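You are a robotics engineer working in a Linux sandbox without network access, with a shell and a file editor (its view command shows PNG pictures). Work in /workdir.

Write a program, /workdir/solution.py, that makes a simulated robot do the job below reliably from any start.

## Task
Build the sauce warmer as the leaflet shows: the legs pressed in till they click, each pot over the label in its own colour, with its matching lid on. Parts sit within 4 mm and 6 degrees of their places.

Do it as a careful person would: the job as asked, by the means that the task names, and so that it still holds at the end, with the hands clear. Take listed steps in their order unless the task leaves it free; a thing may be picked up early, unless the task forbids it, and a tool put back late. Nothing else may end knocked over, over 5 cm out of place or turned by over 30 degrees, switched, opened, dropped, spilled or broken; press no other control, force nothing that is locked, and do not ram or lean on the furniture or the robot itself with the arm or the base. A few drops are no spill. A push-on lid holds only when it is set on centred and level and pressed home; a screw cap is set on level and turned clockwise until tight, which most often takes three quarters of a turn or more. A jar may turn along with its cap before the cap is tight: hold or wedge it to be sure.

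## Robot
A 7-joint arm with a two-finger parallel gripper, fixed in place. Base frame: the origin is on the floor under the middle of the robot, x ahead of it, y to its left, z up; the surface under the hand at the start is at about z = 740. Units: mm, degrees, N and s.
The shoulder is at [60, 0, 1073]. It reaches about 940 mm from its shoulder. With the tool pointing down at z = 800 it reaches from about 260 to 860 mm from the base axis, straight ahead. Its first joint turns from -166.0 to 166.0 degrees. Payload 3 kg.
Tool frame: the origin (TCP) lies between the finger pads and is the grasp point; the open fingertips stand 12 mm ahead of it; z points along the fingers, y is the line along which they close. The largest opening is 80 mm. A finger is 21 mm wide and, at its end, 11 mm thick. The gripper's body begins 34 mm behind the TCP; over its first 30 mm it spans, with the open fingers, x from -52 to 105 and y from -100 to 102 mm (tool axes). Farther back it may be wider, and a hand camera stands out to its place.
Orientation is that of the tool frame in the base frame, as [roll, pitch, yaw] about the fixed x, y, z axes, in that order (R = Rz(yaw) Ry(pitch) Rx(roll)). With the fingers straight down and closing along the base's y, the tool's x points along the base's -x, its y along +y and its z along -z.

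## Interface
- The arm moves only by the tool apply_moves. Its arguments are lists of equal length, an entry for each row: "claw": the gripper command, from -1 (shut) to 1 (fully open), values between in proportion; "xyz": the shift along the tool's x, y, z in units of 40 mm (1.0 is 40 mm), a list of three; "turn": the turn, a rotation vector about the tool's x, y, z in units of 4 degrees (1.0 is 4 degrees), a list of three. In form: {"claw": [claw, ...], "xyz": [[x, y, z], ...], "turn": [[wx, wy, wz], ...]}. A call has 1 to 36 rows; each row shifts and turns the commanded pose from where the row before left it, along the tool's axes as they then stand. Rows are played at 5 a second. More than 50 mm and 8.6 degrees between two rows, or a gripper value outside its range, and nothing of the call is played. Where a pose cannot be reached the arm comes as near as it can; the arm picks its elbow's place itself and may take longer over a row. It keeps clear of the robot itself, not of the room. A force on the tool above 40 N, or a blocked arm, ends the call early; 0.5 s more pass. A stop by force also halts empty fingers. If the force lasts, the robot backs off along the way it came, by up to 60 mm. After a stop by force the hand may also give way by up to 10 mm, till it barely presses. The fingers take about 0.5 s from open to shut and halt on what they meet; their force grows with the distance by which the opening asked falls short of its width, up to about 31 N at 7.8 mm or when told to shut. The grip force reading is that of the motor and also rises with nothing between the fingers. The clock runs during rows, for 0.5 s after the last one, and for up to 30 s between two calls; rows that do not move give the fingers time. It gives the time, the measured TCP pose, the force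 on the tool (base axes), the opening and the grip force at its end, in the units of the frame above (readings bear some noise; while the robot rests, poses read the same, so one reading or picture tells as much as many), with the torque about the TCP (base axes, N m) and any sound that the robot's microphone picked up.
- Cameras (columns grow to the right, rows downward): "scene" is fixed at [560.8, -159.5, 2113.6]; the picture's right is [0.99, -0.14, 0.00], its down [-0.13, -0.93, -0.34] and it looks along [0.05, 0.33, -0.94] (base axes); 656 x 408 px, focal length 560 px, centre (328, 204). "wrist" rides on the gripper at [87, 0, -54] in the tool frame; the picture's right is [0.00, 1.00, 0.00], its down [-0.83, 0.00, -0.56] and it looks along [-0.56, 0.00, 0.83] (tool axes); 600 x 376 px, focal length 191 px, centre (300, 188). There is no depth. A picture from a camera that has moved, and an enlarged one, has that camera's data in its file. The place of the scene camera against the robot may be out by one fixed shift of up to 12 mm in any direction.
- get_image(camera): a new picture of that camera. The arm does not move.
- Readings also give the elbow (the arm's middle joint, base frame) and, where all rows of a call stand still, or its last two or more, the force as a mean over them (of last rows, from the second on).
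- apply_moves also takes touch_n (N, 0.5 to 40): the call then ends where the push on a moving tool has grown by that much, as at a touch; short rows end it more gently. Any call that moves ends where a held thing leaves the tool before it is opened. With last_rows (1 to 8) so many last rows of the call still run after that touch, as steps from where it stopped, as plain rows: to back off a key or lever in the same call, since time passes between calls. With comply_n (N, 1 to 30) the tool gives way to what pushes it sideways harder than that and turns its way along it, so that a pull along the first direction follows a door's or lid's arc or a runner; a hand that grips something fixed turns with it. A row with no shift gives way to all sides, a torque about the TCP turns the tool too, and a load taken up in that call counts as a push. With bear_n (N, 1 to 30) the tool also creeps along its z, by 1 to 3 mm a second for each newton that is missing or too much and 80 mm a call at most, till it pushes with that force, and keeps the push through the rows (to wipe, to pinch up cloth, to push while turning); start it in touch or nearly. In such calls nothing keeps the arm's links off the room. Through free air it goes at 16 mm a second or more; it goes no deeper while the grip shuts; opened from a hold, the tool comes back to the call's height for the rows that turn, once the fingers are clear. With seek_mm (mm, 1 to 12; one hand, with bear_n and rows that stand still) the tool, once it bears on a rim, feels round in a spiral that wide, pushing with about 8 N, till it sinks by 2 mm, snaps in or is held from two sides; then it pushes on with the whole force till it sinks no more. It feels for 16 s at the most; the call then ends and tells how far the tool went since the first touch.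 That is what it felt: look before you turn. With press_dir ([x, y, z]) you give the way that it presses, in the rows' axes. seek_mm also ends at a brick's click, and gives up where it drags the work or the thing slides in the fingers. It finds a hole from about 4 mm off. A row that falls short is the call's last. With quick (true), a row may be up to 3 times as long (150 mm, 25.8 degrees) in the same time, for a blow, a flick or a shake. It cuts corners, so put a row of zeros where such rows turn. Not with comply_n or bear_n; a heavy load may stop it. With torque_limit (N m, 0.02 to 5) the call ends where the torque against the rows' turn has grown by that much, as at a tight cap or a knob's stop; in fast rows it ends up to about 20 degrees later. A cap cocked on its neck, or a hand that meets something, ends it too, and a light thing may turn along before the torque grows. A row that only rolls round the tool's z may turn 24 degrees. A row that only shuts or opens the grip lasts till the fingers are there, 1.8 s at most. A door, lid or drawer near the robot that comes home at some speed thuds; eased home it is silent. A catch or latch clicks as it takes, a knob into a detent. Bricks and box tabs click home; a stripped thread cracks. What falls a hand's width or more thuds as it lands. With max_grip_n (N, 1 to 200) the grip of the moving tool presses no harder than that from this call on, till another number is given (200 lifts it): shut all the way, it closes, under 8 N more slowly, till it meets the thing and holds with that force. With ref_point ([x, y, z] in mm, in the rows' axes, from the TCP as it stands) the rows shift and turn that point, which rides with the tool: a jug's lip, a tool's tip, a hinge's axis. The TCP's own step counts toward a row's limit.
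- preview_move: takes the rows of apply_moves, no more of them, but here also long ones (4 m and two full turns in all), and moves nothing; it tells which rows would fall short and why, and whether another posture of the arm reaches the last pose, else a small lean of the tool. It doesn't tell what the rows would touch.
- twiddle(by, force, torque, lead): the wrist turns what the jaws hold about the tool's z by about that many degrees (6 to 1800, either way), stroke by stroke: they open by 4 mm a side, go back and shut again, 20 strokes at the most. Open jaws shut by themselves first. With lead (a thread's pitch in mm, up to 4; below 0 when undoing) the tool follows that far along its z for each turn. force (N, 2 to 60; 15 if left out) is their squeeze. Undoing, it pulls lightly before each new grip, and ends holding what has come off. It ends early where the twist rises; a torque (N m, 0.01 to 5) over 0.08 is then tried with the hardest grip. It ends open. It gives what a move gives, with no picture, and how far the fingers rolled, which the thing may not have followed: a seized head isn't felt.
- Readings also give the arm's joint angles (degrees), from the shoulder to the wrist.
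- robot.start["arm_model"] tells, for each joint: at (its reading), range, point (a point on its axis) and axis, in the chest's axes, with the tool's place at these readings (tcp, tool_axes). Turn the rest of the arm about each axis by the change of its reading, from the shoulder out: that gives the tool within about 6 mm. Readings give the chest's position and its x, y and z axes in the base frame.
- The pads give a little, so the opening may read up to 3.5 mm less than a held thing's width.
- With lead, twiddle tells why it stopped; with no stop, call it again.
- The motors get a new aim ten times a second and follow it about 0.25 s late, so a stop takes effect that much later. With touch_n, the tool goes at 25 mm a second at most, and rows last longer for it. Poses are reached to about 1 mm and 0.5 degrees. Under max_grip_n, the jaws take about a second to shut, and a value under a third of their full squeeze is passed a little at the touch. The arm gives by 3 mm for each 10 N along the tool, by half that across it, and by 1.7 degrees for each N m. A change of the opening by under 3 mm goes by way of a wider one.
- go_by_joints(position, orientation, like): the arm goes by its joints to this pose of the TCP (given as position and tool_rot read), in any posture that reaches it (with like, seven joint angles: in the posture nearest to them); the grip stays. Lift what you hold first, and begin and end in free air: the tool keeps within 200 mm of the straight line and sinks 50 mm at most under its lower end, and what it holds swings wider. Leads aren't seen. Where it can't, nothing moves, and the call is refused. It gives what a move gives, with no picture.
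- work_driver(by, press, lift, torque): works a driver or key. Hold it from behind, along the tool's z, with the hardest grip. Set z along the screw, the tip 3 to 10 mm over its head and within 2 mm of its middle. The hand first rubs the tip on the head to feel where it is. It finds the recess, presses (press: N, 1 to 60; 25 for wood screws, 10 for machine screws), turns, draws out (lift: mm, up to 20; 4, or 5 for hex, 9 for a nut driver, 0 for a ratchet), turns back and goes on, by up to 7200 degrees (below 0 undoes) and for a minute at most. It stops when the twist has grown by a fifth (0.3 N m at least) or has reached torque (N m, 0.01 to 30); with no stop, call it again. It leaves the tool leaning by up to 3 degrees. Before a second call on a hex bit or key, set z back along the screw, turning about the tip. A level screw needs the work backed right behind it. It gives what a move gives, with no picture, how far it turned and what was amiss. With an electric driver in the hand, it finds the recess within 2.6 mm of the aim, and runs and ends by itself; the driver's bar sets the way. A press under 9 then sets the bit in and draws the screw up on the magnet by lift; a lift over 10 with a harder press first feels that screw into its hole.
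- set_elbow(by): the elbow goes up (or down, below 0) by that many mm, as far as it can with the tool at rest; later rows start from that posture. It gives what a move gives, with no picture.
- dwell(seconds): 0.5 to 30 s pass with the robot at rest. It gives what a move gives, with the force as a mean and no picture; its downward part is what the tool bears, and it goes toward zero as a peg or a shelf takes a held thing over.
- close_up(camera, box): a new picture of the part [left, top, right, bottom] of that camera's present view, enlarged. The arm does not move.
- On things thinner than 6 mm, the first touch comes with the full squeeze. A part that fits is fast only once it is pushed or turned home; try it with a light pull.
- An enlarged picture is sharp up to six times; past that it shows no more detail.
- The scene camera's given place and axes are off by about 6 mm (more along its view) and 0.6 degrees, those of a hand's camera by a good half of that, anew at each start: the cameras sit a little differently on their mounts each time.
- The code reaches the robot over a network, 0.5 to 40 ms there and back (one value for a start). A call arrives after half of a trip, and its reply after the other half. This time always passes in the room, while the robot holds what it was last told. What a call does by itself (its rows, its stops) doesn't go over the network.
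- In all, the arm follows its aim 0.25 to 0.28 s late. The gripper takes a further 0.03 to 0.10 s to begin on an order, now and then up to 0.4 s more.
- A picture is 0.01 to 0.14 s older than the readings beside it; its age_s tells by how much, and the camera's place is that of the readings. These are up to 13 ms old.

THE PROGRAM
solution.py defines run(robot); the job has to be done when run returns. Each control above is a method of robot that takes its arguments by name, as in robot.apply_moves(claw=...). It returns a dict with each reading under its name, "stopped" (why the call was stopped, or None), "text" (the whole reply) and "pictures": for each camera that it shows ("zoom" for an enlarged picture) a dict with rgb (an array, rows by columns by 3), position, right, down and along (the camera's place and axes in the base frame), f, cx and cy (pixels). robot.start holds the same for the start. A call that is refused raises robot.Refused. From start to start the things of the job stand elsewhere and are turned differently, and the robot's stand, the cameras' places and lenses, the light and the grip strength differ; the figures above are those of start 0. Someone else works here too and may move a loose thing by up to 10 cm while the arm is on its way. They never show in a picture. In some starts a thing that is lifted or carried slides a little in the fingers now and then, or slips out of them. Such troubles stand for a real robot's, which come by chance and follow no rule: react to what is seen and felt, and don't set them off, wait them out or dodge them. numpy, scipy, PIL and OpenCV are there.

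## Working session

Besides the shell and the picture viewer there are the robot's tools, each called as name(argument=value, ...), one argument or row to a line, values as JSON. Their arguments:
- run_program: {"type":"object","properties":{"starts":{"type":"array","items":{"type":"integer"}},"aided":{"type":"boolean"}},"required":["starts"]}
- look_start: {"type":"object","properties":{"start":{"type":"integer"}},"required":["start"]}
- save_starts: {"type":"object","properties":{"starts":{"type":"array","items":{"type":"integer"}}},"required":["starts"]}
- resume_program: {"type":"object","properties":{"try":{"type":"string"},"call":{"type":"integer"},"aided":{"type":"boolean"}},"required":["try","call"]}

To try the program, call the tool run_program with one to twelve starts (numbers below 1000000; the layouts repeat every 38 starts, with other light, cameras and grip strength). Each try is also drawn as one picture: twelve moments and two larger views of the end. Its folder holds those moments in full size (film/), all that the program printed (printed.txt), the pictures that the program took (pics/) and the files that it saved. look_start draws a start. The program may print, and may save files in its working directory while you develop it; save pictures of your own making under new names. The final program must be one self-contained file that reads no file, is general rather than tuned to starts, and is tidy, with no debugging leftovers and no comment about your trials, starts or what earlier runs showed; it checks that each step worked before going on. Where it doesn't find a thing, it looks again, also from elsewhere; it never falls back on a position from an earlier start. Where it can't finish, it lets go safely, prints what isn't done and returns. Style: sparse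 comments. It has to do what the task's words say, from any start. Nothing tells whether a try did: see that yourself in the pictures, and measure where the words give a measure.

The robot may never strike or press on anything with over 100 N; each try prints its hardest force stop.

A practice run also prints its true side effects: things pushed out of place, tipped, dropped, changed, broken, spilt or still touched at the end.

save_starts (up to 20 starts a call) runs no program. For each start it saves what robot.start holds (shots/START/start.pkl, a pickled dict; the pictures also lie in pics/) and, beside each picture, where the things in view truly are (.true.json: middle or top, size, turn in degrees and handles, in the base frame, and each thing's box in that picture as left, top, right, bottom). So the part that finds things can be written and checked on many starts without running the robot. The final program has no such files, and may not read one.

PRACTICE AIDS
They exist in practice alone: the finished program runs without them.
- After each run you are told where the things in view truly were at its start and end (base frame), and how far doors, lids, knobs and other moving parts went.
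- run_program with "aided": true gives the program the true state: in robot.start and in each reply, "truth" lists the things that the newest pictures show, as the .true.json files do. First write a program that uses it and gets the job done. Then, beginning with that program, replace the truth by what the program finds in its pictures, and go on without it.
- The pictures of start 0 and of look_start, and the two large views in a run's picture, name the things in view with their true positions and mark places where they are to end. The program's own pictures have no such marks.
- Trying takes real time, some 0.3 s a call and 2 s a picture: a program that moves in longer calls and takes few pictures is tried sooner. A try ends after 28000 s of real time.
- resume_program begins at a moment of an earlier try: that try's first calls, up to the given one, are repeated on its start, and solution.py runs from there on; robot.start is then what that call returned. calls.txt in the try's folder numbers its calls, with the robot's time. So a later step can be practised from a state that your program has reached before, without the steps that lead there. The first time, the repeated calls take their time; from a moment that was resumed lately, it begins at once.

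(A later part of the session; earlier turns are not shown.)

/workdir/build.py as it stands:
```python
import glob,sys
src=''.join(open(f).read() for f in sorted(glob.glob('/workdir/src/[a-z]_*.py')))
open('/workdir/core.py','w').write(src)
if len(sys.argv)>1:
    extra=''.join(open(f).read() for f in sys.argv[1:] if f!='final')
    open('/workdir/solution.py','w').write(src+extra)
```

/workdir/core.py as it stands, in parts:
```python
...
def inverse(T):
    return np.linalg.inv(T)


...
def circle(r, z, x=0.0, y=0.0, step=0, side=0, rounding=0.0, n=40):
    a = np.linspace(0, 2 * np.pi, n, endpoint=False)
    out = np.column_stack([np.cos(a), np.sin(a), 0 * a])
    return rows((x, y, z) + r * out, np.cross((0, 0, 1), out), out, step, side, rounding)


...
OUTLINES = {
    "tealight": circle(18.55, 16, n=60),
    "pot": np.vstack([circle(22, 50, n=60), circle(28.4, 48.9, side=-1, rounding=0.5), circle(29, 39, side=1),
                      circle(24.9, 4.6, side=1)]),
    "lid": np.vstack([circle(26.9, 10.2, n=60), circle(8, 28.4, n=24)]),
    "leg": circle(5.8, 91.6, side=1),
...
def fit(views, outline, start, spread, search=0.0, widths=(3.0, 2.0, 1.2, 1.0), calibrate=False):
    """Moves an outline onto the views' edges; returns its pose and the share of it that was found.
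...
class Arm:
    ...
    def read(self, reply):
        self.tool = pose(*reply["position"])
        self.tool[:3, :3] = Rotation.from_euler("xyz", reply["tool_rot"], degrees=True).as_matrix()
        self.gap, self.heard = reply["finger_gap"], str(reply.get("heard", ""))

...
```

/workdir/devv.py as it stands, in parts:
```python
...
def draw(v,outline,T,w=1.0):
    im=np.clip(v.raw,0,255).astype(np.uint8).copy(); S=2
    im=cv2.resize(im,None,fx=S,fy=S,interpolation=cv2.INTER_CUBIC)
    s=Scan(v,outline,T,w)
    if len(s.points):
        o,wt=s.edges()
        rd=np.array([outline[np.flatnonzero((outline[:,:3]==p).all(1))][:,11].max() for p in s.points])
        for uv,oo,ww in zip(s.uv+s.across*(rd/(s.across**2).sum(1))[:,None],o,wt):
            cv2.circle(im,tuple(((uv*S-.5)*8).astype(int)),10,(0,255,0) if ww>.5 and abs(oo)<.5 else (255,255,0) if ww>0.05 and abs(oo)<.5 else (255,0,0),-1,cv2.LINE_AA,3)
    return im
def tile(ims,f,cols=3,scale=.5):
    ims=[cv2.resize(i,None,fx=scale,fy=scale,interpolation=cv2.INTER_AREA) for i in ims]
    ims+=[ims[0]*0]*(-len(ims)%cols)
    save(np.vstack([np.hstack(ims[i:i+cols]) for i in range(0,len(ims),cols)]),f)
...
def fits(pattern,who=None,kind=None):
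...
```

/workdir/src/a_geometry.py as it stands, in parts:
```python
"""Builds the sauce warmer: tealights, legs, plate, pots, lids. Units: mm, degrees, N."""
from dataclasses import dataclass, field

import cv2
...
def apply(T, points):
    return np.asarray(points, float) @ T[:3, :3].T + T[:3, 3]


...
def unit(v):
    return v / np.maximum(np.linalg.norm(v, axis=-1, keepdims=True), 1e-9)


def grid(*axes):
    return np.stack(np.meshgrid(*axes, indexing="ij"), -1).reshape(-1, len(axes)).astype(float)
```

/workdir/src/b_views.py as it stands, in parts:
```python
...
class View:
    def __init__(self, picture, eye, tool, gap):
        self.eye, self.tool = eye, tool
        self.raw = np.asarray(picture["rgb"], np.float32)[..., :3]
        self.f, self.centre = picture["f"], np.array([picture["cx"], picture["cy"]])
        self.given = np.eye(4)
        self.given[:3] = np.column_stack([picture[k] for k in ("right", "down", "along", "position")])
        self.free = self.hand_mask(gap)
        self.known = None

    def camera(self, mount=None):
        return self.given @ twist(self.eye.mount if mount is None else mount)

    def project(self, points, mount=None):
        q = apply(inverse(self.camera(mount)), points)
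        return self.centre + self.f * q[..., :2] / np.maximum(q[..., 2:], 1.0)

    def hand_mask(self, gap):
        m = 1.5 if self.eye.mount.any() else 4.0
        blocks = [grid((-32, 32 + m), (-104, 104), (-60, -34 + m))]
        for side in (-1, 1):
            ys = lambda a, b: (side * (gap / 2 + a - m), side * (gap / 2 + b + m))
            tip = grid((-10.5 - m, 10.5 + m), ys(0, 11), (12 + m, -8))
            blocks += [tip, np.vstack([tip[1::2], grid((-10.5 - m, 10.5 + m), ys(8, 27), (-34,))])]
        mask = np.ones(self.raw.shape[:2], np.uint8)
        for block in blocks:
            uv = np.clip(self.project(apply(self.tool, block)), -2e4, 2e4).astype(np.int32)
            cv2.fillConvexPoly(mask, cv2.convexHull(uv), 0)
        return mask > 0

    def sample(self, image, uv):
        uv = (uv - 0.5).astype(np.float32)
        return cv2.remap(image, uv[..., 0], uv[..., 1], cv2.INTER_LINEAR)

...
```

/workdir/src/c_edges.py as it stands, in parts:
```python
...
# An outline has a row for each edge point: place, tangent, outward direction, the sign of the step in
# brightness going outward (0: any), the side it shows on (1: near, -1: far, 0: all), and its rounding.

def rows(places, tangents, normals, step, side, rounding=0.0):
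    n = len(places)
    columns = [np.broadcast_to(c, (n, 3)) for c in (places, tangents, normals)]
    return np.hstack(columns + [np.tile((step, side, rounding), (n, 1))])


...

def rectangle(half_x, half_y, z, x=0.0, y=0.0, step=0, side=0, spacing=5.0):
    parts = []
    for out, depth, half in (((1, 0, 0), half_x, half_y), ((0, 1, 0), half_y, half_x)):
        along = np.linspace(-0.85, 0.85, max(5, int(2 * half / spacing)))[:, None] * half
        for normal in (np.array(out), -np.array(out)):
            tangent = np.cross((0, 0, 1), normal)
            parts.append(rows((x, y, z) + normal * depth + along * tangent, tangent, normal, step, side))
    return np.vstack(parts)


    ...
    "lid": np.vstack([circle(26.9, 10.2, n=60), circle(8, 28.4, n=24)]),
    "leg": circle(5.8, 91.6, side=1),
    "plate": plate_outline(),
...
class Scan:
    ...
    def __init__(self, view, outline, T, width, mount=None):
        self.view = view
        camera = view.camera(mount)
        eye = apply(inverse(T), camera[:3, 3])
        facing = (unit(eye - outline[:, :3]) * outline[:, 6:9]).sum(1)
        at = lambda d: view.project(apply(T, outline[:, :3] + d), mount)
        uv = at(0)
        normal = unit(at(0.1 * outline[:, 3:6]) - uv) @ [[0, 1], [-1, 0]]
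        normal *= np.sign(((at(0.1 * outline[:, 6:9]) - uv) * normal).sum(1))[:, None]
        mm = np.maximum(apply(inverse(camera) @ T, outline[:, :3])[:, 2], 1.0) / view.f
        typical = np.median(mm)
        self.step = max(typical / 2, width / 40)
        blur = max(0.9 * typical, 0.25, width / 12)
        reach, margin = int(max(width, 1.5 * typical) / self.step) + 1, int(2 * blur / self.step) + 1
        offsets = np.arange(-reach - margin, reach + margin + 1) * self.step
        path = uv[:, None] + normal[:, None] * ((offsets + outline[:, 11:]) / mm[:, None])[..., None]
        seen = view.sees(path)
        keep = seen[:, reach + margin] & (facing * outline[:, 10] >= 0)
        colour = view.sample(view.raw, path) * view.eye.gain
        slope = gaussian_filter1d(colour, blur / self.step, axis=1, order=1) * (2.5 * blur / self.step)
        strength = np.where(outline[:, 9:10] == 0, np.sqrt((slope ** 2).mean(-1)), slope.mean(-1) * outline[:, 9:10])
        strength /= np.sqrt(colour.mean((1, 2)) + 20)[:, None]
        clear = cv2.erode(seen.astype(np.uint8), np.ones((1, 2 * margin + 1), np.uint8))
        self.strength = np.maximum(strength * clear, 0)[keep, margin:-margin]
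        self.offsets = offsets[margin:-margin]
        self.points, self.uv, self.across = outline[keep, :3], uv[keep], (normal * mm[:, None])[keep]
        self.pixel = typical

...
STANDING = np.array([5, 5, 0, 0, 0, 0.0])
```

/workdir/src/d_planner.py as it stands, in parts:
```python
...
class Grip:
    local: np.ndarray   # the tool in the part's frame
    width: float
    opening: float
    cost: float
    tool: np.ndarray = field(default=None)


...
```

View /workdir/start0/pics/000_scene.png

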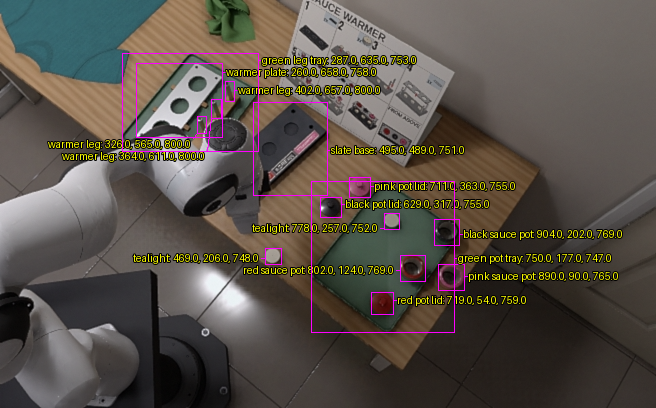

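```bash
cd /workdir && ls runs; ls runs/014_start43 runs/014_start43/pics | head -40; cat runs/014_start43/log.txt; cat dev.py lay.py mont.py; nproc
```

```text
002_start1
004_start1
005_start37
006_start37
007_start37
008_start37
009_start37
010_start37
011_start38
011_start40
011_start44
011_start46
011_start49
011_start55
011_start59
011_start62
011_start64
011_start67
011_start72
011_start73
012_start37
013_start39
013_start41
013_start75
014_start38
014_start39
014_start41
014_start42
014_start43
014_start75
015_start37
016_start39
016_start48
runs/014_start43:
calls.pkl
calls.txt
film
film.png
fits.pkl
log.txt
pics
printed.txt
solution.py

runs/014_start43/pics:
000_scene.json
000_scene.png
000_wrist.json
000_wrist.png
004_wrist.json
004_wrist.png
006_wrist.json
006_wrist.png
009_wrist.json
009_wrist.png
011_wrist.json
011_wrist.png
014_wrist.json
014_wrist.png
016_wrist.json
016_wrist.png
019_zoom.json
019_zoom.png
021_zoom.json
021_zoom.png
024_zoom.json
024_zoom.png
026_zoom.json
026_zoom.png
029_zoom.json
029_zoom.png
031_zoom.json
031_zoom.png
[13 18s] base 0.83 leaflet 0.89
[25 39s] calibrated 0.96 [-0.78 -0.1   0.    0.02 -0.38 -0.09] [245.31 539.55 762.  ] -45.33
[25 39s] ['red', 'black', 'pink']
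[25 39s] plate 0.86 rack 0.74 [  -0.33 -106.12]
[25 39s] seek tealight 0.99 [212.45 364.43 740.  ]
[25 39s] seek tealight 0.98 [181.77 439.79 740.  ]
[25 39s] seek tealight 0.98 [262.16 323.97 740.  ]
[25 39s] seek red lid 0.93 [372.39 324.67 744.  ]
[25 39s] seek black lid 0.83 [541.66 179.75 740.  ]
[25 39s] seek pink lid 0.99 [471.29 276.69 744.  ]
[25 39s] seek red pot 0.65 [623.2  465.31 740.  ]
[25 39s] seek black pot 0.33 [361.89 584.63 740.  ]
[25 39s] seek pink pot 0.72 [485.45 109.3  740.  ]
[25 39s] grip tealight 1.21 tilt -0.00 (np.float64(324.6513236791512), np.float64(-27.700607045269322)) 52 [ 0.   0.  20.5]
[27 55s] pin tealight 0.92 [212.22 365.21 740.  ] [-0.23  0.78] 0.00
[29 58s] at grip [ 0.03 -0.28 -0.1 ]
[30 60s] gap 36.40
[32 61s] hold tealight 0.55 [ 0.59 -0.48  0.12] [ 0.   -1.48 -0.  ]
[34 64s] hold tealight 0.79 [ 0.59 -0.28 -0.04] [ 0.   -1.85  0.  ]
[35 64s] warmer 0.79 [-0.34 -0.12] -0.02
[37 66s] above [ 0.02 -0.12 10.1 ]
[38 67s] set tealight True [-0.28 -0.52 -0.5 ] 
[40 71s]    TRUTH tealight [193.0, 603.0, 764.0] yaw 87.00 tilt 0 was [181.0, 440.0, 748.0] tcp [193.  604.  845.5]
[41 71s] pin tealight 0.53 [193.87 602.7  756.  ] [ 0.69 -1.1 ] 104.65
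[41 71s] grip tealight 1.01 tilt -0.00 (np.float64(383.1478153718879), np.float64(-0.47663122344943076)) 52 [ 0.   0.  20.5]
[43 74s] pin tealight 0.90 [181.27 440.26 740.  ] [-0.5   0.47] 0.00
[46 78s] at grip [ 0.31 -0.22 -0.1 ]
[47 80s] gap 36.70
[49 81s] hold tealight 0.59 [ 1.09 -0.42  0.14] [ 0.   -2.12 -0.  ]
[51 83s] hold tealight 0.77 [ 1.44 -0.71 -0.37] [-0.   -2.35 -0.  ]
[52 83s] warmer 0.94 [0.28 0.17] 0.02
[57 87s] above [ 0.38  0.79 10.1 ]
[58 89s] set tealight True [-0.52  0.89 -0.3 ] 
[60 92s]    TRUTH tealight [251.0, 546.0, 764.0] yaw 85.00 tilt 0 was [193.0, 603.0, 764.0] tcp [251.4 546.1 846.9]
[61 92s] pin tealight 0.47 [251.15 545.15 756.  ] [-0.08 -0.35] 69.67
[61 92s] grip tealight 1.52 tilt -0.00 (np.float64(312.23135818284754), np.float64(-76.96471633763525)) 52 [ 0.   0.  20.5]
[63 96s] pin tealight 0.92 [261.59 324.12 740.  ] [-0.56  0.15] 0.00
[66 101s] at grip [-0.76 -0.48 -0.1 ]
[67 102s] gap 36.50
[69 103s] hold tealight 0.55 [ 1.38 -0.07 -0.05] [ 0.   -1.83 -0.  ]
[71 105s] hold tealight 0.66 [ 0.56 -0.15  0.61] [-0.   -1.47 -0.  ]
[72 105s] warmer 0.89 [-0.42  0.25] 0.00
[76 109s] above [-0.09 -0.05 10.  ]
[77 111s] set tealight True [-0.09  0.55 -0.  ] 
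[79 114s]    TRUTH tealight [308.0, 488.0, 764.0] yaw -52.00 tilt 0 was [251.0, 546.0, 764.0] tcp [307.4 487.6 846.6]
[80 114s] pin tealight 0.55 [308.69 487.65 756.  ] [0.1  0.36] 139.67
[80 114s] grip leg 0.03 tilt -0.00 (np.float64(571.1804848948467), np.float64(2.006375645172625)) 28 [ 0.  0. 78.]
[82 118s] pin leg 0.53 [  1.73 656.5  748.  ] [0.45 1.35] 43.12
[84 121s] at grip [-0.07 -0.57 -0.1 ]
[85 123s] gap 11.30
[87 124s] hold leg 0.77 [-3.08 -1.13 -0.72] [0.   0.16 0.  ]
[89 126s] hold leg 0.77 [-2.79 -0.96 -0.68] [-0.    0.36  0.  ]
[90 126s] warmer 0.92 [ 0.57 -0.44] 0.06
[95 131s] above [-0.23 -0.63 17.7 ]
[96 132s] set leg True [ 0.47  1.27 14.  ] 
[96 132s] end
import numpy as np, json, cv2, glob, pickle
from PIL import Image
np.set_printoptions(suppress=True,precision=2,linewidth=200)
def load(png):
    d=json.load(open(png[:-4]+'.json'))
    for k in ('position','right','down','along'): d[k]=np.array(d[k])
    d['rgb']=np.array(Image.open(png).convert('RGB'))
    return d
def proj(c,P):
    q=(np.asarray(P,float)-c['position'])@np.array([c['right'],c['down'],c['along']]).T
    return np.stack([c['cx']+c['f']*q[...,0]/q[...,2],c['cy']+c['f']*q[...,1]/q[...,2]],-1)
def ray(c,u,v):
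    return c['along']+c['right']*(u-c['cx'])/c['f']+c['down']*(v-c['cy'])/c['f']
def back(c,u,v,z):
    d=ray(c,u,v); return c['position']+d*(z-c['position'][2])/d[2]
def rect(c,ctr,yaw,z,hw,hh,res):
    x,y=np.meshgrid(np.arange(-hw,hw,res),-np.arange(-hh,hh,res))
    cs,sn=np.cos(np.radians(yaw)),np.sin(np.radians(yaw))
    P=np.stack([ctr[0]+cs*x-sn*y,ctr[1]+sn*x+cs*y,np.full_like(x,z)],-1)
    uv=(proj(c,P)-0.5).astype(np.float32)
    return cv2.remap(c['rgb'],uv[...,0],uv[...,1],cv2.INTER_CUBIC)
def save(a,f): Image.fromarray(np.clip(a,0,255).astype(np.uint8)).save(f)
from dev import *
import os
def layout(s):
    T={}
    fs=glob.glob(f'shots/{s%38}/pics/*.true.json')+glob.glob(f'shots/{s%38}/*.true.json')
    for f in fs:
        d=json.load(open(f)); d=d if isinstance(d,list) else d.get('things',d)
        for t in d: T[(t['name'],tuple(t['centre']))]=t
    for f in glob.glob('runs/*/truth.json'):
        if int(f.split('start')[1].split('/')[0])%38==s%38:
            for t in json.load(open(f)): T[(t['name'],tuple(t['centre']))]=t
    return list(T.values())
if __name__=='__main__':
    import matplotlib
import sys
from PIL import Image, ImageDraw
def mont(files,out,cols=2,scale=1.0,label=True):
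    ims=[Image.open(f).convert('RGB') for f in files]
    ims=[i.resize((int(i.width*scale),int(i.height*scale)),Image.LANCZOS) for i in ims]
    w=max(i.width for i in ims);h=max(i.height for i in ims)
    rows=(len(ims)+cols-1)//cols
    M=Image.new('RGB',(w*cols,h*rows))
    for k,i in enumerate(ims):
        if label: ImageDraw.Draw(i).text((3,3),'/'.join(files[k].split('/')[-3:]),fill=(255,255,0))
        M.paste(i,((k%cols)*w,(k//cols)*h))
    M.save(out)
if __name__=='__main__':
    mont(sys.argv[4:],sys.argv[1],int(sys.argv[2]),float(sys.argv[3]))
2
```

```bash
cd /workdir && python3 build.py && cat > t_hold.py <<'E'
from devv import *
import sys
H={
 "tealight": OUTLINES["tealight"],
 "pot": OUTLINES["pot"], "lid": OUTLINES["lid"],
 "leg": np.vstack([OUTLINES["leg"], circle(6, 0, side=1)]),
 "plate": OUTLINES["plate"]}
ims=[];seen={}
for f in fits('runs/014_*','check_hold'):
    k=f['kind']; o=H[k]
    spread = (2, 2, 1, 2, 2, 2) if k == "plate" else (2, 0.3, 2, 0, 2, 0)
    T,s=fit(f['V'],o,f['start'],spread,3)
    c=inverse(f['start'])@T
    print(f['run'][-7:],f['n'],k,round(s,2),c[:3,3],Rotation.from_matrix(c[:3,:3]).as_rotvec(degrees=True))
    seen[k]=seen.get(k,0)+1
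    if seen[k] in (1,2,6): ims.append(draw(f['V'][0],o,T))
tile(ims,'tmp/h.png',3,.42)
E
python3 t_hold.py
```

```text
start38 32 tealight 0.97 [-0.89  0.18  0.97] [-0.   -1.02 -0.  ]
start38 34 tealight 0.94 [-0.63  0.59  1.12] [-0.   -0.91  0.  ]
start38 52 tealight 0.89 [-1.05  0.42  1.01] [ 0.   -1.05  0.  ]
start38 54 tealight 0.95 [-0.74  0.42  1.16] [-0.   -1.18 -0.  ]
start38 73 tealight 0.94 [-0.71  0.53  1.12] [ 0.  -1.2  0. ]
start38 75 tealight 0.85 [0.14 0.43 0.72] [-0.   -1.21 -0.  ]
start38 93 leg 1.0 [-0.12  0.32  0.  ] [-0.    0.14  0.  ]
start38 95 leg 1.0 [0.1  0.5  0.12] [-0.    0.21  0.  ]
start38 110 leg 1.0 [ 0.22  0.33 -0.07] [ 0.  -0.1 -0. ]
start38 112 leg 0.96 [0.31 0.25 0.13] [ 0.   -0.09  0.  ]
start38 125 leg 1.0 [0.15 0.32 0.05] [ 0.    0.08 -0.  ]
start38 127 leg 0.89 [ 0.18  0.25 -0.28] [-0.    0.14 -0.  ]
start38 144 leg 0.85 [0.03 0.24 0.08] [ 0.   -0.01 -0.  ]
start38 146 leg 0.56 [-1.01 -0.07 -0.26] [0.   0.61 0.  ]
start38 164 plate 0.97 [0.43 0.99 0.31] [-0.04  0.01 -0.41]
start38 166 plate 0.95 [0.07 1.02 0.54] [ 0.02  0.01 -0.29]
start38 184 pot 0.89 [-0.14  0.52  0.62] [-0.   -0.56 -0.  ]
start38 186 pot 0.9 [0.3  0.45 0.65] [ 0.   -0.53  0.  ]
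start38 205 pot 1.0 [-0.37 -0.51  0.3 ] [ 0.   -0.23  0.  ]
start38 207 pot 1.0 [-0.65 -0.67  0.14] [-0.   -0.42 -0.  ]
start38 225 pot 0.91 [-1.26 -0.45  0.33] [-0.    0.01  0.  ]
start38 227 pot 0.96 [-1.25 -0.53  0.55] [ 0.    0.05 -0.  ]
start41 34 tealight 0.52 [ 0.86 -0.16 -0.38] [-0.   -1.49 -0.  ]
start41 36 tealight 0.95 [-0.24 -0.56  0.22] [ 0.   -1.34  0.  ]
start41 53 tealight 0.59 [ 1.01 -0.23 -0.42] [-0.   -1.57 -0.  ]
start41 55 tealight 1.0 [-0.5  -0.52  0.7 ] [-0.   -1.31 -0.  ]
start42 34 tealight 0.97 [-0.88  0.01  1.07] [ 0.   -1.01  0.  ]
start42 36 tealight 1.0 [-0.54  0.42  0.98] [-0.   -1.13 -0.  ]
start42 54 tealight 0.79 [-1.04  0.05  1.6 ] [-0.   -1.38 -0.  ]
start42 56 tealight 1.0 [-0.45  0.29  0.59] [-0.   -1.51 -0.  ]
start42 72 tealight 0.89 [-1.16  0.3   0.65] [-0.   -1.08  0.  ]
start42 74 tealight 1.0 [-0.63  0.58  0.41] [ 0.   0.6 -0. ]
start42 93 leg 1.0 [ 0.35  0.04 -0.16] [-0.   -0.31 -0.  ]
start42 95 leg 0.94 [ 0.08  0.26 -0.01] [ 0.   -0.22 -0.  ]
start42 111 leg 0.96 [ 0.84 -0.53  0.2 ] [-0.   -0.27 -0.  ]
start42 113 leg 0.97 [0.65 0.05 0.06] [-0.  -0.5  0. ]
start42 129 leg 1.0 [0.56 0.33 0.13] [-0.  -0.2 -0. ]
start42 131 leg 1.0 [0.32 0.18 0.05] [ 0.  -0.5  0. ]
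start42 145 leg 1.0 [0.07 0.03 0.05] [-0.    0.07 -0.  ]
start42 147 leg 0.91 [-0.48  0.53  0.2 ] [0.   0.18 0.  ]
start42 166 plate 0.97 [0.21 1.25 0.1 ] [ 0.04  0.05 -0.08]
start42 168 plate 0.93 [-0.38  0.65  0.27] [-0.03 -0.1  -0.1 ]
start43 32 tealight 0.86 [ 0.27 -0.55  0.1 ] [-0.   -1.39  0.  ]
start43 34 tealight 0.97 [-0.48 -0.29  0.58] [ 0.   -1.24  0.  ]
start43 49 tealight 0.65 [ 0.97 -0.14  0.57] [ 0.   -2.37 -0.  ]
start43 51 tealight 0.92 [-0.28 -0.64  0.66] [-0.   -1.48 -0.  ]
start43 69 tealight 0.78 [-0.31 -0.21  0.88] [ 0.   -0.62 -0.  ]
start43 71 tealight 0.92 [-0.85 -0.07  1.36] [ 0.   -0.69 -0.  ]
start43 87 leg 1.0 [-2.92 -1.   -1.07] [0.   0.78 0.  ]
start43 89 leg 0.91 [-2.7  -0.85 -0.85] [-0.    0.85  0.  ]
start75 32 tealight 0.78 [-0.81  0.14  0.94] [-0.   -2.41  0.  ]
start75 34 tealight 1.0 [-1.34 -0.12  1.27] [-0.   -1.71  0.  ]
start75 52 tealight 0.95 [-0.81 -0.41  0.96] [-0.   -0.65  0.  ]
start75 54 tealight 0.97 [-0.61 -0.31  0.98] [-0.   -0.77 -0.  ]
start75 70 tealight 0.84 [-0.11 -0.2   0.81] [ 0.   -0.83 -0.  ]
start75 72 tealight 0.95 [-0.62 -0.49  1.09] [-0.   -1.21 -0.  ]
start75 85 leg 1.0 [0.97 0.14 0.2 ] [ 0.   -0.21 -0.  ]
start75 87 leg 0.96 [ 1.14 -0.06  0.55] [-0.   -0.37  0.  ]
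start75 104 leg 0.93 [0.63 0.31 0.12] [-0.   -0.08  0.  ]
start75 106 leg 0.91 [ 0.97 -0.01  0.45] [ 0.   -0.24 -0.  ]
start75 120 leg 0.93 [1.02 0.29 0.37] [-0.   -0.19  0.  ]
start75 122 leg 1.0 [ 0.91 -0.    0.41] [ 0.   -0.24  0.  ]
start75 141 leg 0.93 [0.53 0.39 0.1 ] [-0.   -0.28 -0.  ]
start75 143 leg 0.79 [0.43 0.02 0.3 ] [-0.   -0.07 -0.  ]
start75 162 plate 0.95 [-0.67 -1.81  0.08] [ 0.12 -0.16 -0.17]
start75 164 plate 0.94 [ 0.2  -1.46  0.23] [ 0.25 -0.03 -0.2 ]
start75 183 pot 0.89 [-0.66 -0.37  0.35] [-0.   -0.44  0.  ]
start75 185 pot 0.81 [-1.22  0.04  0.31] [-0.   -0.49  0.  ]
start75 201 pot 0.91 [-1.64  0.46  0.71] [-0.    0.07  0.  ]
start75 203 pot 0.98 [-1.66  0.57  0.24] [0.   0.15 0.  ]
start75 221 pot 0.91 [-1.07 -0.26  0.23] [-0.   -0.18 -0.  ]
start75 223 pot 0.91 [-1.83 -0.19  0.55] [ 0.    0.21 -0.  ]
```

View /workdir/tmp/h.png

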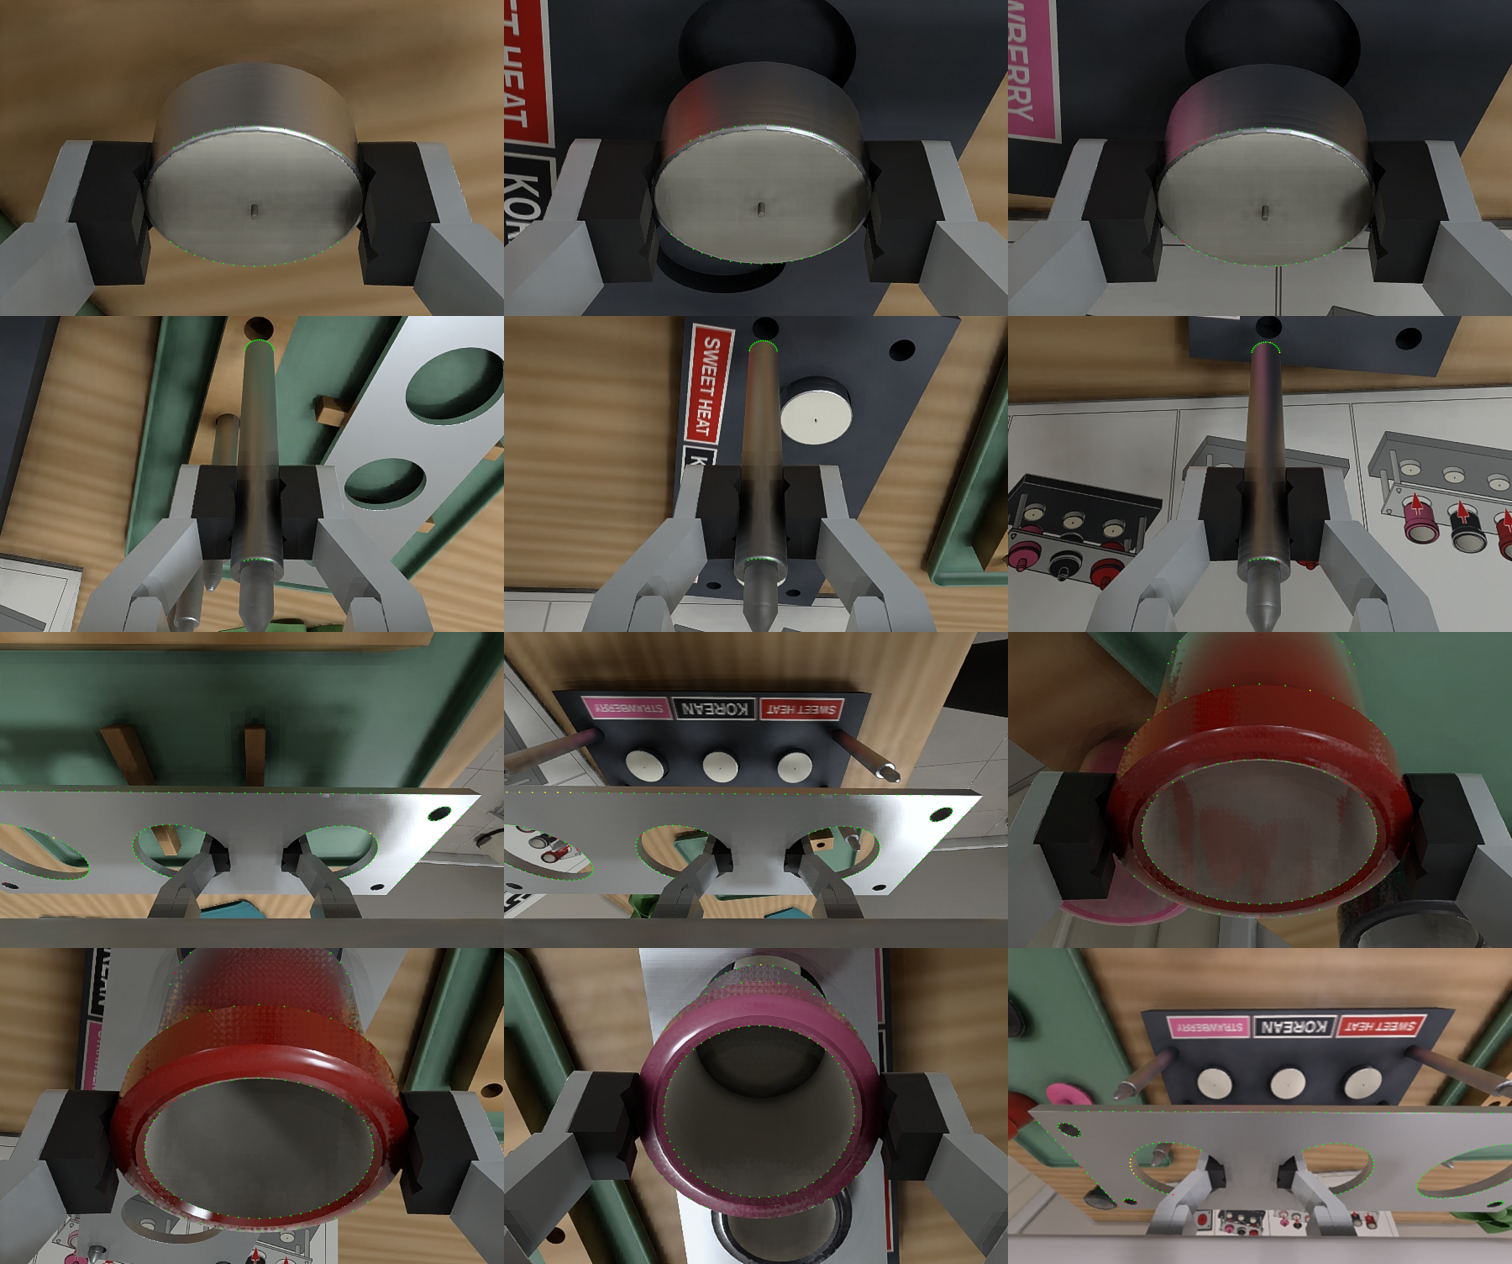

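```bash
cd /workdir && cp -r src tmp/src_v1 && python3 - <<'E'
import re
def sub(f,a,b,n=1):
    s=open(f).read(); assert s.count(a)>=1,(f,a); open(f,'w').write(s.replace(a,b) if n==0 else s.replace(a,b,n))

# views: masking of things in front
sub('src/b_views.py','''        self.free = self.hand_mask(gap)
        self.known = None
''','''        self.free = np.ones(self.raw.shape[:2], bool)
        self.hide_hand(gap)
        self.known = None
''')
s=open('src/b_views.py').read()
a=s.index('    def hand_mask'); b=s.index('    def sample')
s=s[:a]+'''    def hide(self, points):
        """Leaves out what lies behind the hull of these points."""
        uv = np.clip(self.project(points), -2e4, 2e4).astype(np.int32)
        self.free = cv2.fillConvexPoly(self.free.astype(np.uint8), cv2.convexHull(uv), 0) > 0

    def hide_hand(self, gap):
        m = 1.5 if self.eye.mount.any() else 4.0
        self.hide(apply(self.tool, grid((-32, 32 + m), (-104, 104), (-60, -34 + m))))
        for side in (-1, 1):
            def section(inner, outer, z):
                return grid((-10.5 - m, 10.5 + m), side * (gap / 2 + np.array([inner - m, outer + m])), (z,))
            self.hide(apply(self.tool, np.vstack([section(0, 11, 12 + m), section(0, 11, -8)])))
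            self.hide(apply(self.tool, np.vstack([section(0, 11, -8), section(8, 27, -34)])))

    def without(self, hulls):
        view = copy(self)
        for points in hulls:
            view.hide(points)
        return view

'''+s[b:]
open('src/b_views.py','w').write(s)
sub('src/a_geometry.py','from dataclasses import dataclass, field\n','from copy import copy\nfrom dataclasses import dataclass\n')
sub('src/d_planner.py','tool: np.ndarray = field(default=None)','tool: np.ndarray = None')

# edges: flanks of cylinders
sub('src/c_edges.py','''# brightness going outward (0: any), the side it shows on (1: near, -1: far, 0: all), and its rounding.
''','''# brightness going outward (0: any), the side it shows on (1: near, -1: far, 0: all), and its rounding.
FLANK = 2
''')
sub('src/c_edges.py','''def rectangle(''','''def flanks(r, low, high, n=14):
    """The two silhouette lines of an upright cylinder; facing() puts them where an eye sees them."""
    places = grid((r,), (0,), np.linspace(low, high, n))
    return np.vstack([rows(places, (0, 0, 1), (0, s, 0), 0, FLANK) for s in (-1, 1)])


def facing(outline, eye):
    """The part of an outline that shows from there."""
    outline = outline.copy()
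    flank = outline[:, 10] == FLANK
    r, side = outline[flank, 0], outline[flank, 7]
    angle = np.arctan2(eye[1], eye[0]) + side * np.arccos(np.minimum(r / np.hypot(*eye[:2]), 1))
    outline[flank, 6:8] = np.column_stack([np.cos(angle), np.sin(angle)])
    outline[flank, :2] = outline[flank, 6:8] * r[:, None]
    return outline[flank | (((eye - outline[:, :3]) * outline[:, 6:9]).sum(1) * outline[:, 10] >= 0)]


def rectangle(''')
sub('src/c_edges.py','''        eye = apply(inverse(T), camera[:3, 3])
        facing = (unit(eye - outline[:, :3]) * outline[:, 6:9]).sum(1)
''','''        outline = facing(outline, apply(inverse(T), camera[:3, 3]))
''')
sub('src/c_edges.py','keep = seen[:, reach + margin] & (facing * outline[:, 10] >= 0)','keep = seen[:, reach + margin]')
sub('src/c_edges.py','''"leg": circle(5.8, 91.6, side=1),''','''"leg": np.vstack([circle(5.8, 91.6, side=1), flanks(6, 22, 88)]),''')
sub('devv.py','''rd=np.array([outline[np.flatnonzero((outline[:,:3]==p).all(1))][:,11].max() for p in s.points])''','''fo=facing(outline,apply(inverse(T),v.camera()[:3,3])); rd=np.array([fo[np.flatnonzero((fo[:,:3]==p).all(1))][:,11].max() for p in s.points])''')
E
python3 build.py && cat > t_leg.py <<'E'
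from devv import *
ims=[]
for f in fits('runs/014_*','pin_down','leg'):
    o=OUTLINES['leg']
    T,s=fit(f['V'],o,f['start'],STANDING,4)
    T2,s2=fit(f['V'],o,f['start'],STANDING,8)
    print(f['run'][-7:],f['n'],f['seat'],round(s,2),(T-f['start'])[:2,3],round(s2,2),(T2-f['start'])[:2,3],'old',(f['out'][0]-f['start'])[:2,3])
    if len(ims)<11 and f['n']%2 or '43' in f['run']: ims.append(draw(f['V'][0],o,T))
tile(ims,'tmp/h.png',3,.42)
for f in fits('runs/014_*','check_hold','leg'):
    o=np.vstack([OUTLINES["leg"], circle(6, 0, side=1),flanks(6,2,20,5)])
    T,s=fit(f['V'],o,f['start'],(2, 0.3, 2, 0, 2, 0),3)
    c=inverse(f['start'])@T
    print(f['run'][-7:],f['n'],round(s,2),c[:3,3],Rotation.from_matrix(c[:3,:3]).as_rotvec(degrees=True))
E
python3 t_leg.py
```

```text
start38 87 None 0.83 [-0.12  5.38] 0.83 [-0.12  5.38] old [-0.12  5.19]
start38 103 0 0.8 [0.24 0.09] 0.8 [0.23 0.09] old [ 0.   -0.13]
start38 105 None 0.83 [0.79 4.75] 0.83 [0.79 4.74] old [0.7  4.49]
start38 118 1 0.81 [-0.18  0.34] 0.81 [-0.18  0.34] old [-0.23  0.17]
start38 120 None 0.87 [1.7  4.02] 0.87 [1.7  4.02] old [1.68 3.82]
start38 137 2 0.7 [-0.15  0.5 ] 0.7 [-0.15  0.5 ] old [-0.16  0.57]
start38 139 None 0.81 [2.58 3.32] 0.81 [2.58 3.32] old [2.48 3.17]
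start38 156 3 0.91 [-0.28  0.16] 0.91 [-0.28  0.16] old [-0.25  0.13]
start42 86 None 0.85 [3.57 0.74] 0.85 [3.57 0.74] old [3.24 1.53]
start42 102 0 0.82 [-0.22  0.28] 0.82 [-0.22  0.28] old [-0.1   0.09]
start42 104 None 0.85 [3.95 1.14] 0.85 [3.95 1.14] old [3.87 0.99]
start42 122 1 0.98 [ 0.33 -0.07] 0.98 [ 0.33 -0.07] old [ 0.36 -0.08]
start42 124 None 0.87 [3.82 1.37] 0.87 [3.82 1.37] old [3.72 0.9 ]
start42 137 2 0.8 [0.3  0.07] 0.8 [0.3  0.07] old [ 0.31 -0.14]
start42 139 None 0.85 [3.97 1.46] 0.87 [3.99 1.48] old [3.88 1.42]
start42 157 3 0.87 [-0.07 -0.47] 0.87 [-0.07 -0.47] old [-0.12 -0.49]
start43 82 None 0.72 [ 2.12 -1.95] 0.72 [ 2.12 -1.95] old [0.45 1.35]
start75 80 None 0.79 [2.69 2.17] 0.79 [2.69 2.18] old [2.48 1.13]
start75 97 0 0.79 [0.02 0.82] 0.79 [0.02 0.82] old [0.05 0.62]
start75 99 None 0.86 [2.96 1.51] 0.86 [2.96 1.5 ] old [2.83 1.1 ]
start75 113 1 0.92 [-0.37 -0.15] 0.92 [-0.37 -0.15] old [-0.34 -0.17]
start75 115 None 0.86 [3.11 0.47] 0.88 [3.11 0.47] old [3.07 0.47]
start75 132 2 0.83 [0.57 0.51] 0.83 [0.57 0.51] old [0.6  0.34]
start75 134 None 0.88 [3.87 1.  ] 0.88 [3.87 1.  ] old [3.88 0.81]
start75 153 3 0.93 [-0.32 -0.56] 0.93 [-0.32 -0.56] old [-0.35 -0.58]
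start38 93 0.99 [-0.18  0.36  0.1 ] [-0.    0.06  0.  ]
start38 95 0.96 [-0.53  0.57  1.27] [ 0.   -0.62  0.  ]
start38 110 1.0 [0.12 0.39 0.1 ] [ 0.   -0.22 -0.  ]
start38 112 0.92 [-0.08  0.27  0.82] [ 0.   -0.58  0.  ]
start38 125 0.96 [0.13 0.43 0.11] [ 0.    0.04 -0.  ]
start38 127 0.9 [-0.13  0.41  0.23] [-0.   -0.18 -0.  ]
start38 144 0.93 [-0.09  0.32  0.28] [ 0.   -0.16 -0.  ]
start38 146 0.78 [-0.35  0.34  0.31] [ 0.   -0.36  0.  ]
start42 93 1.0 [0.19 0.07 0.11] [ 0.   -0.53  0.  ]
start42 95 0.93 [-0.17  0.32  0.4 ] [-0.   -0.54 -0.  ]
start42 111 0.94 [ 0.72 -0.42  0.38] [ 0.   -0.38 -0.  ]
start42 113 0.95 [0.58 0.2  0.15] [-0.   -0.55 -0.  ]
start42 129 1.0 [0.41 0.37 0.38] [-0.   -0.39 -0.  ]
start42 131 1.0 [-0.18  0.21  0.9 ] [ 0.   -1.14  0.  ]
start42 145 1.0 [-0.04  0.07  0.25] [-0.   -0.09 -0.  ]
start42 147 0.95 [-0.59  0.56  0.37] [0.   0.05 0.  ]
start43 87 1.0 [-3.35 -1.07 -0.26] [-0.    0.13 -0.  ]
start43 89 0.94 [-3.09 -0.95 -0.13] [-0.    0.26  0.  ]
start75 85 0.96 [1.02 0.13 0.11] [-0.   -0.14 -0.  ]
start75 87 0.94 [ 0.81 -0.09  1.1 ] [-0.   -0.79  0.  ]
start75 104 0.95 [0.61 0.32 0.16] [ 0.   -0.11 -0.  ]
start75 106 0.95 [ 0.95 -0.1   0.52] [-0.   -0.31  0.  ]
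start75 120 0.93 [1.07 0.26 0.27] [-0.   -0.11  0.  ]
start75 122 0.97 [ 0.35 -0.02  1.37] [ 0.   -0.98 -0.  ]
start75 141 0.95 [0.37 0.39 0.36] [-0.   -0.47  0.  ]
start75 143 0.85 [ 0.51 -0.07  0.19] [ 0.    0.02 -0.  ]
```

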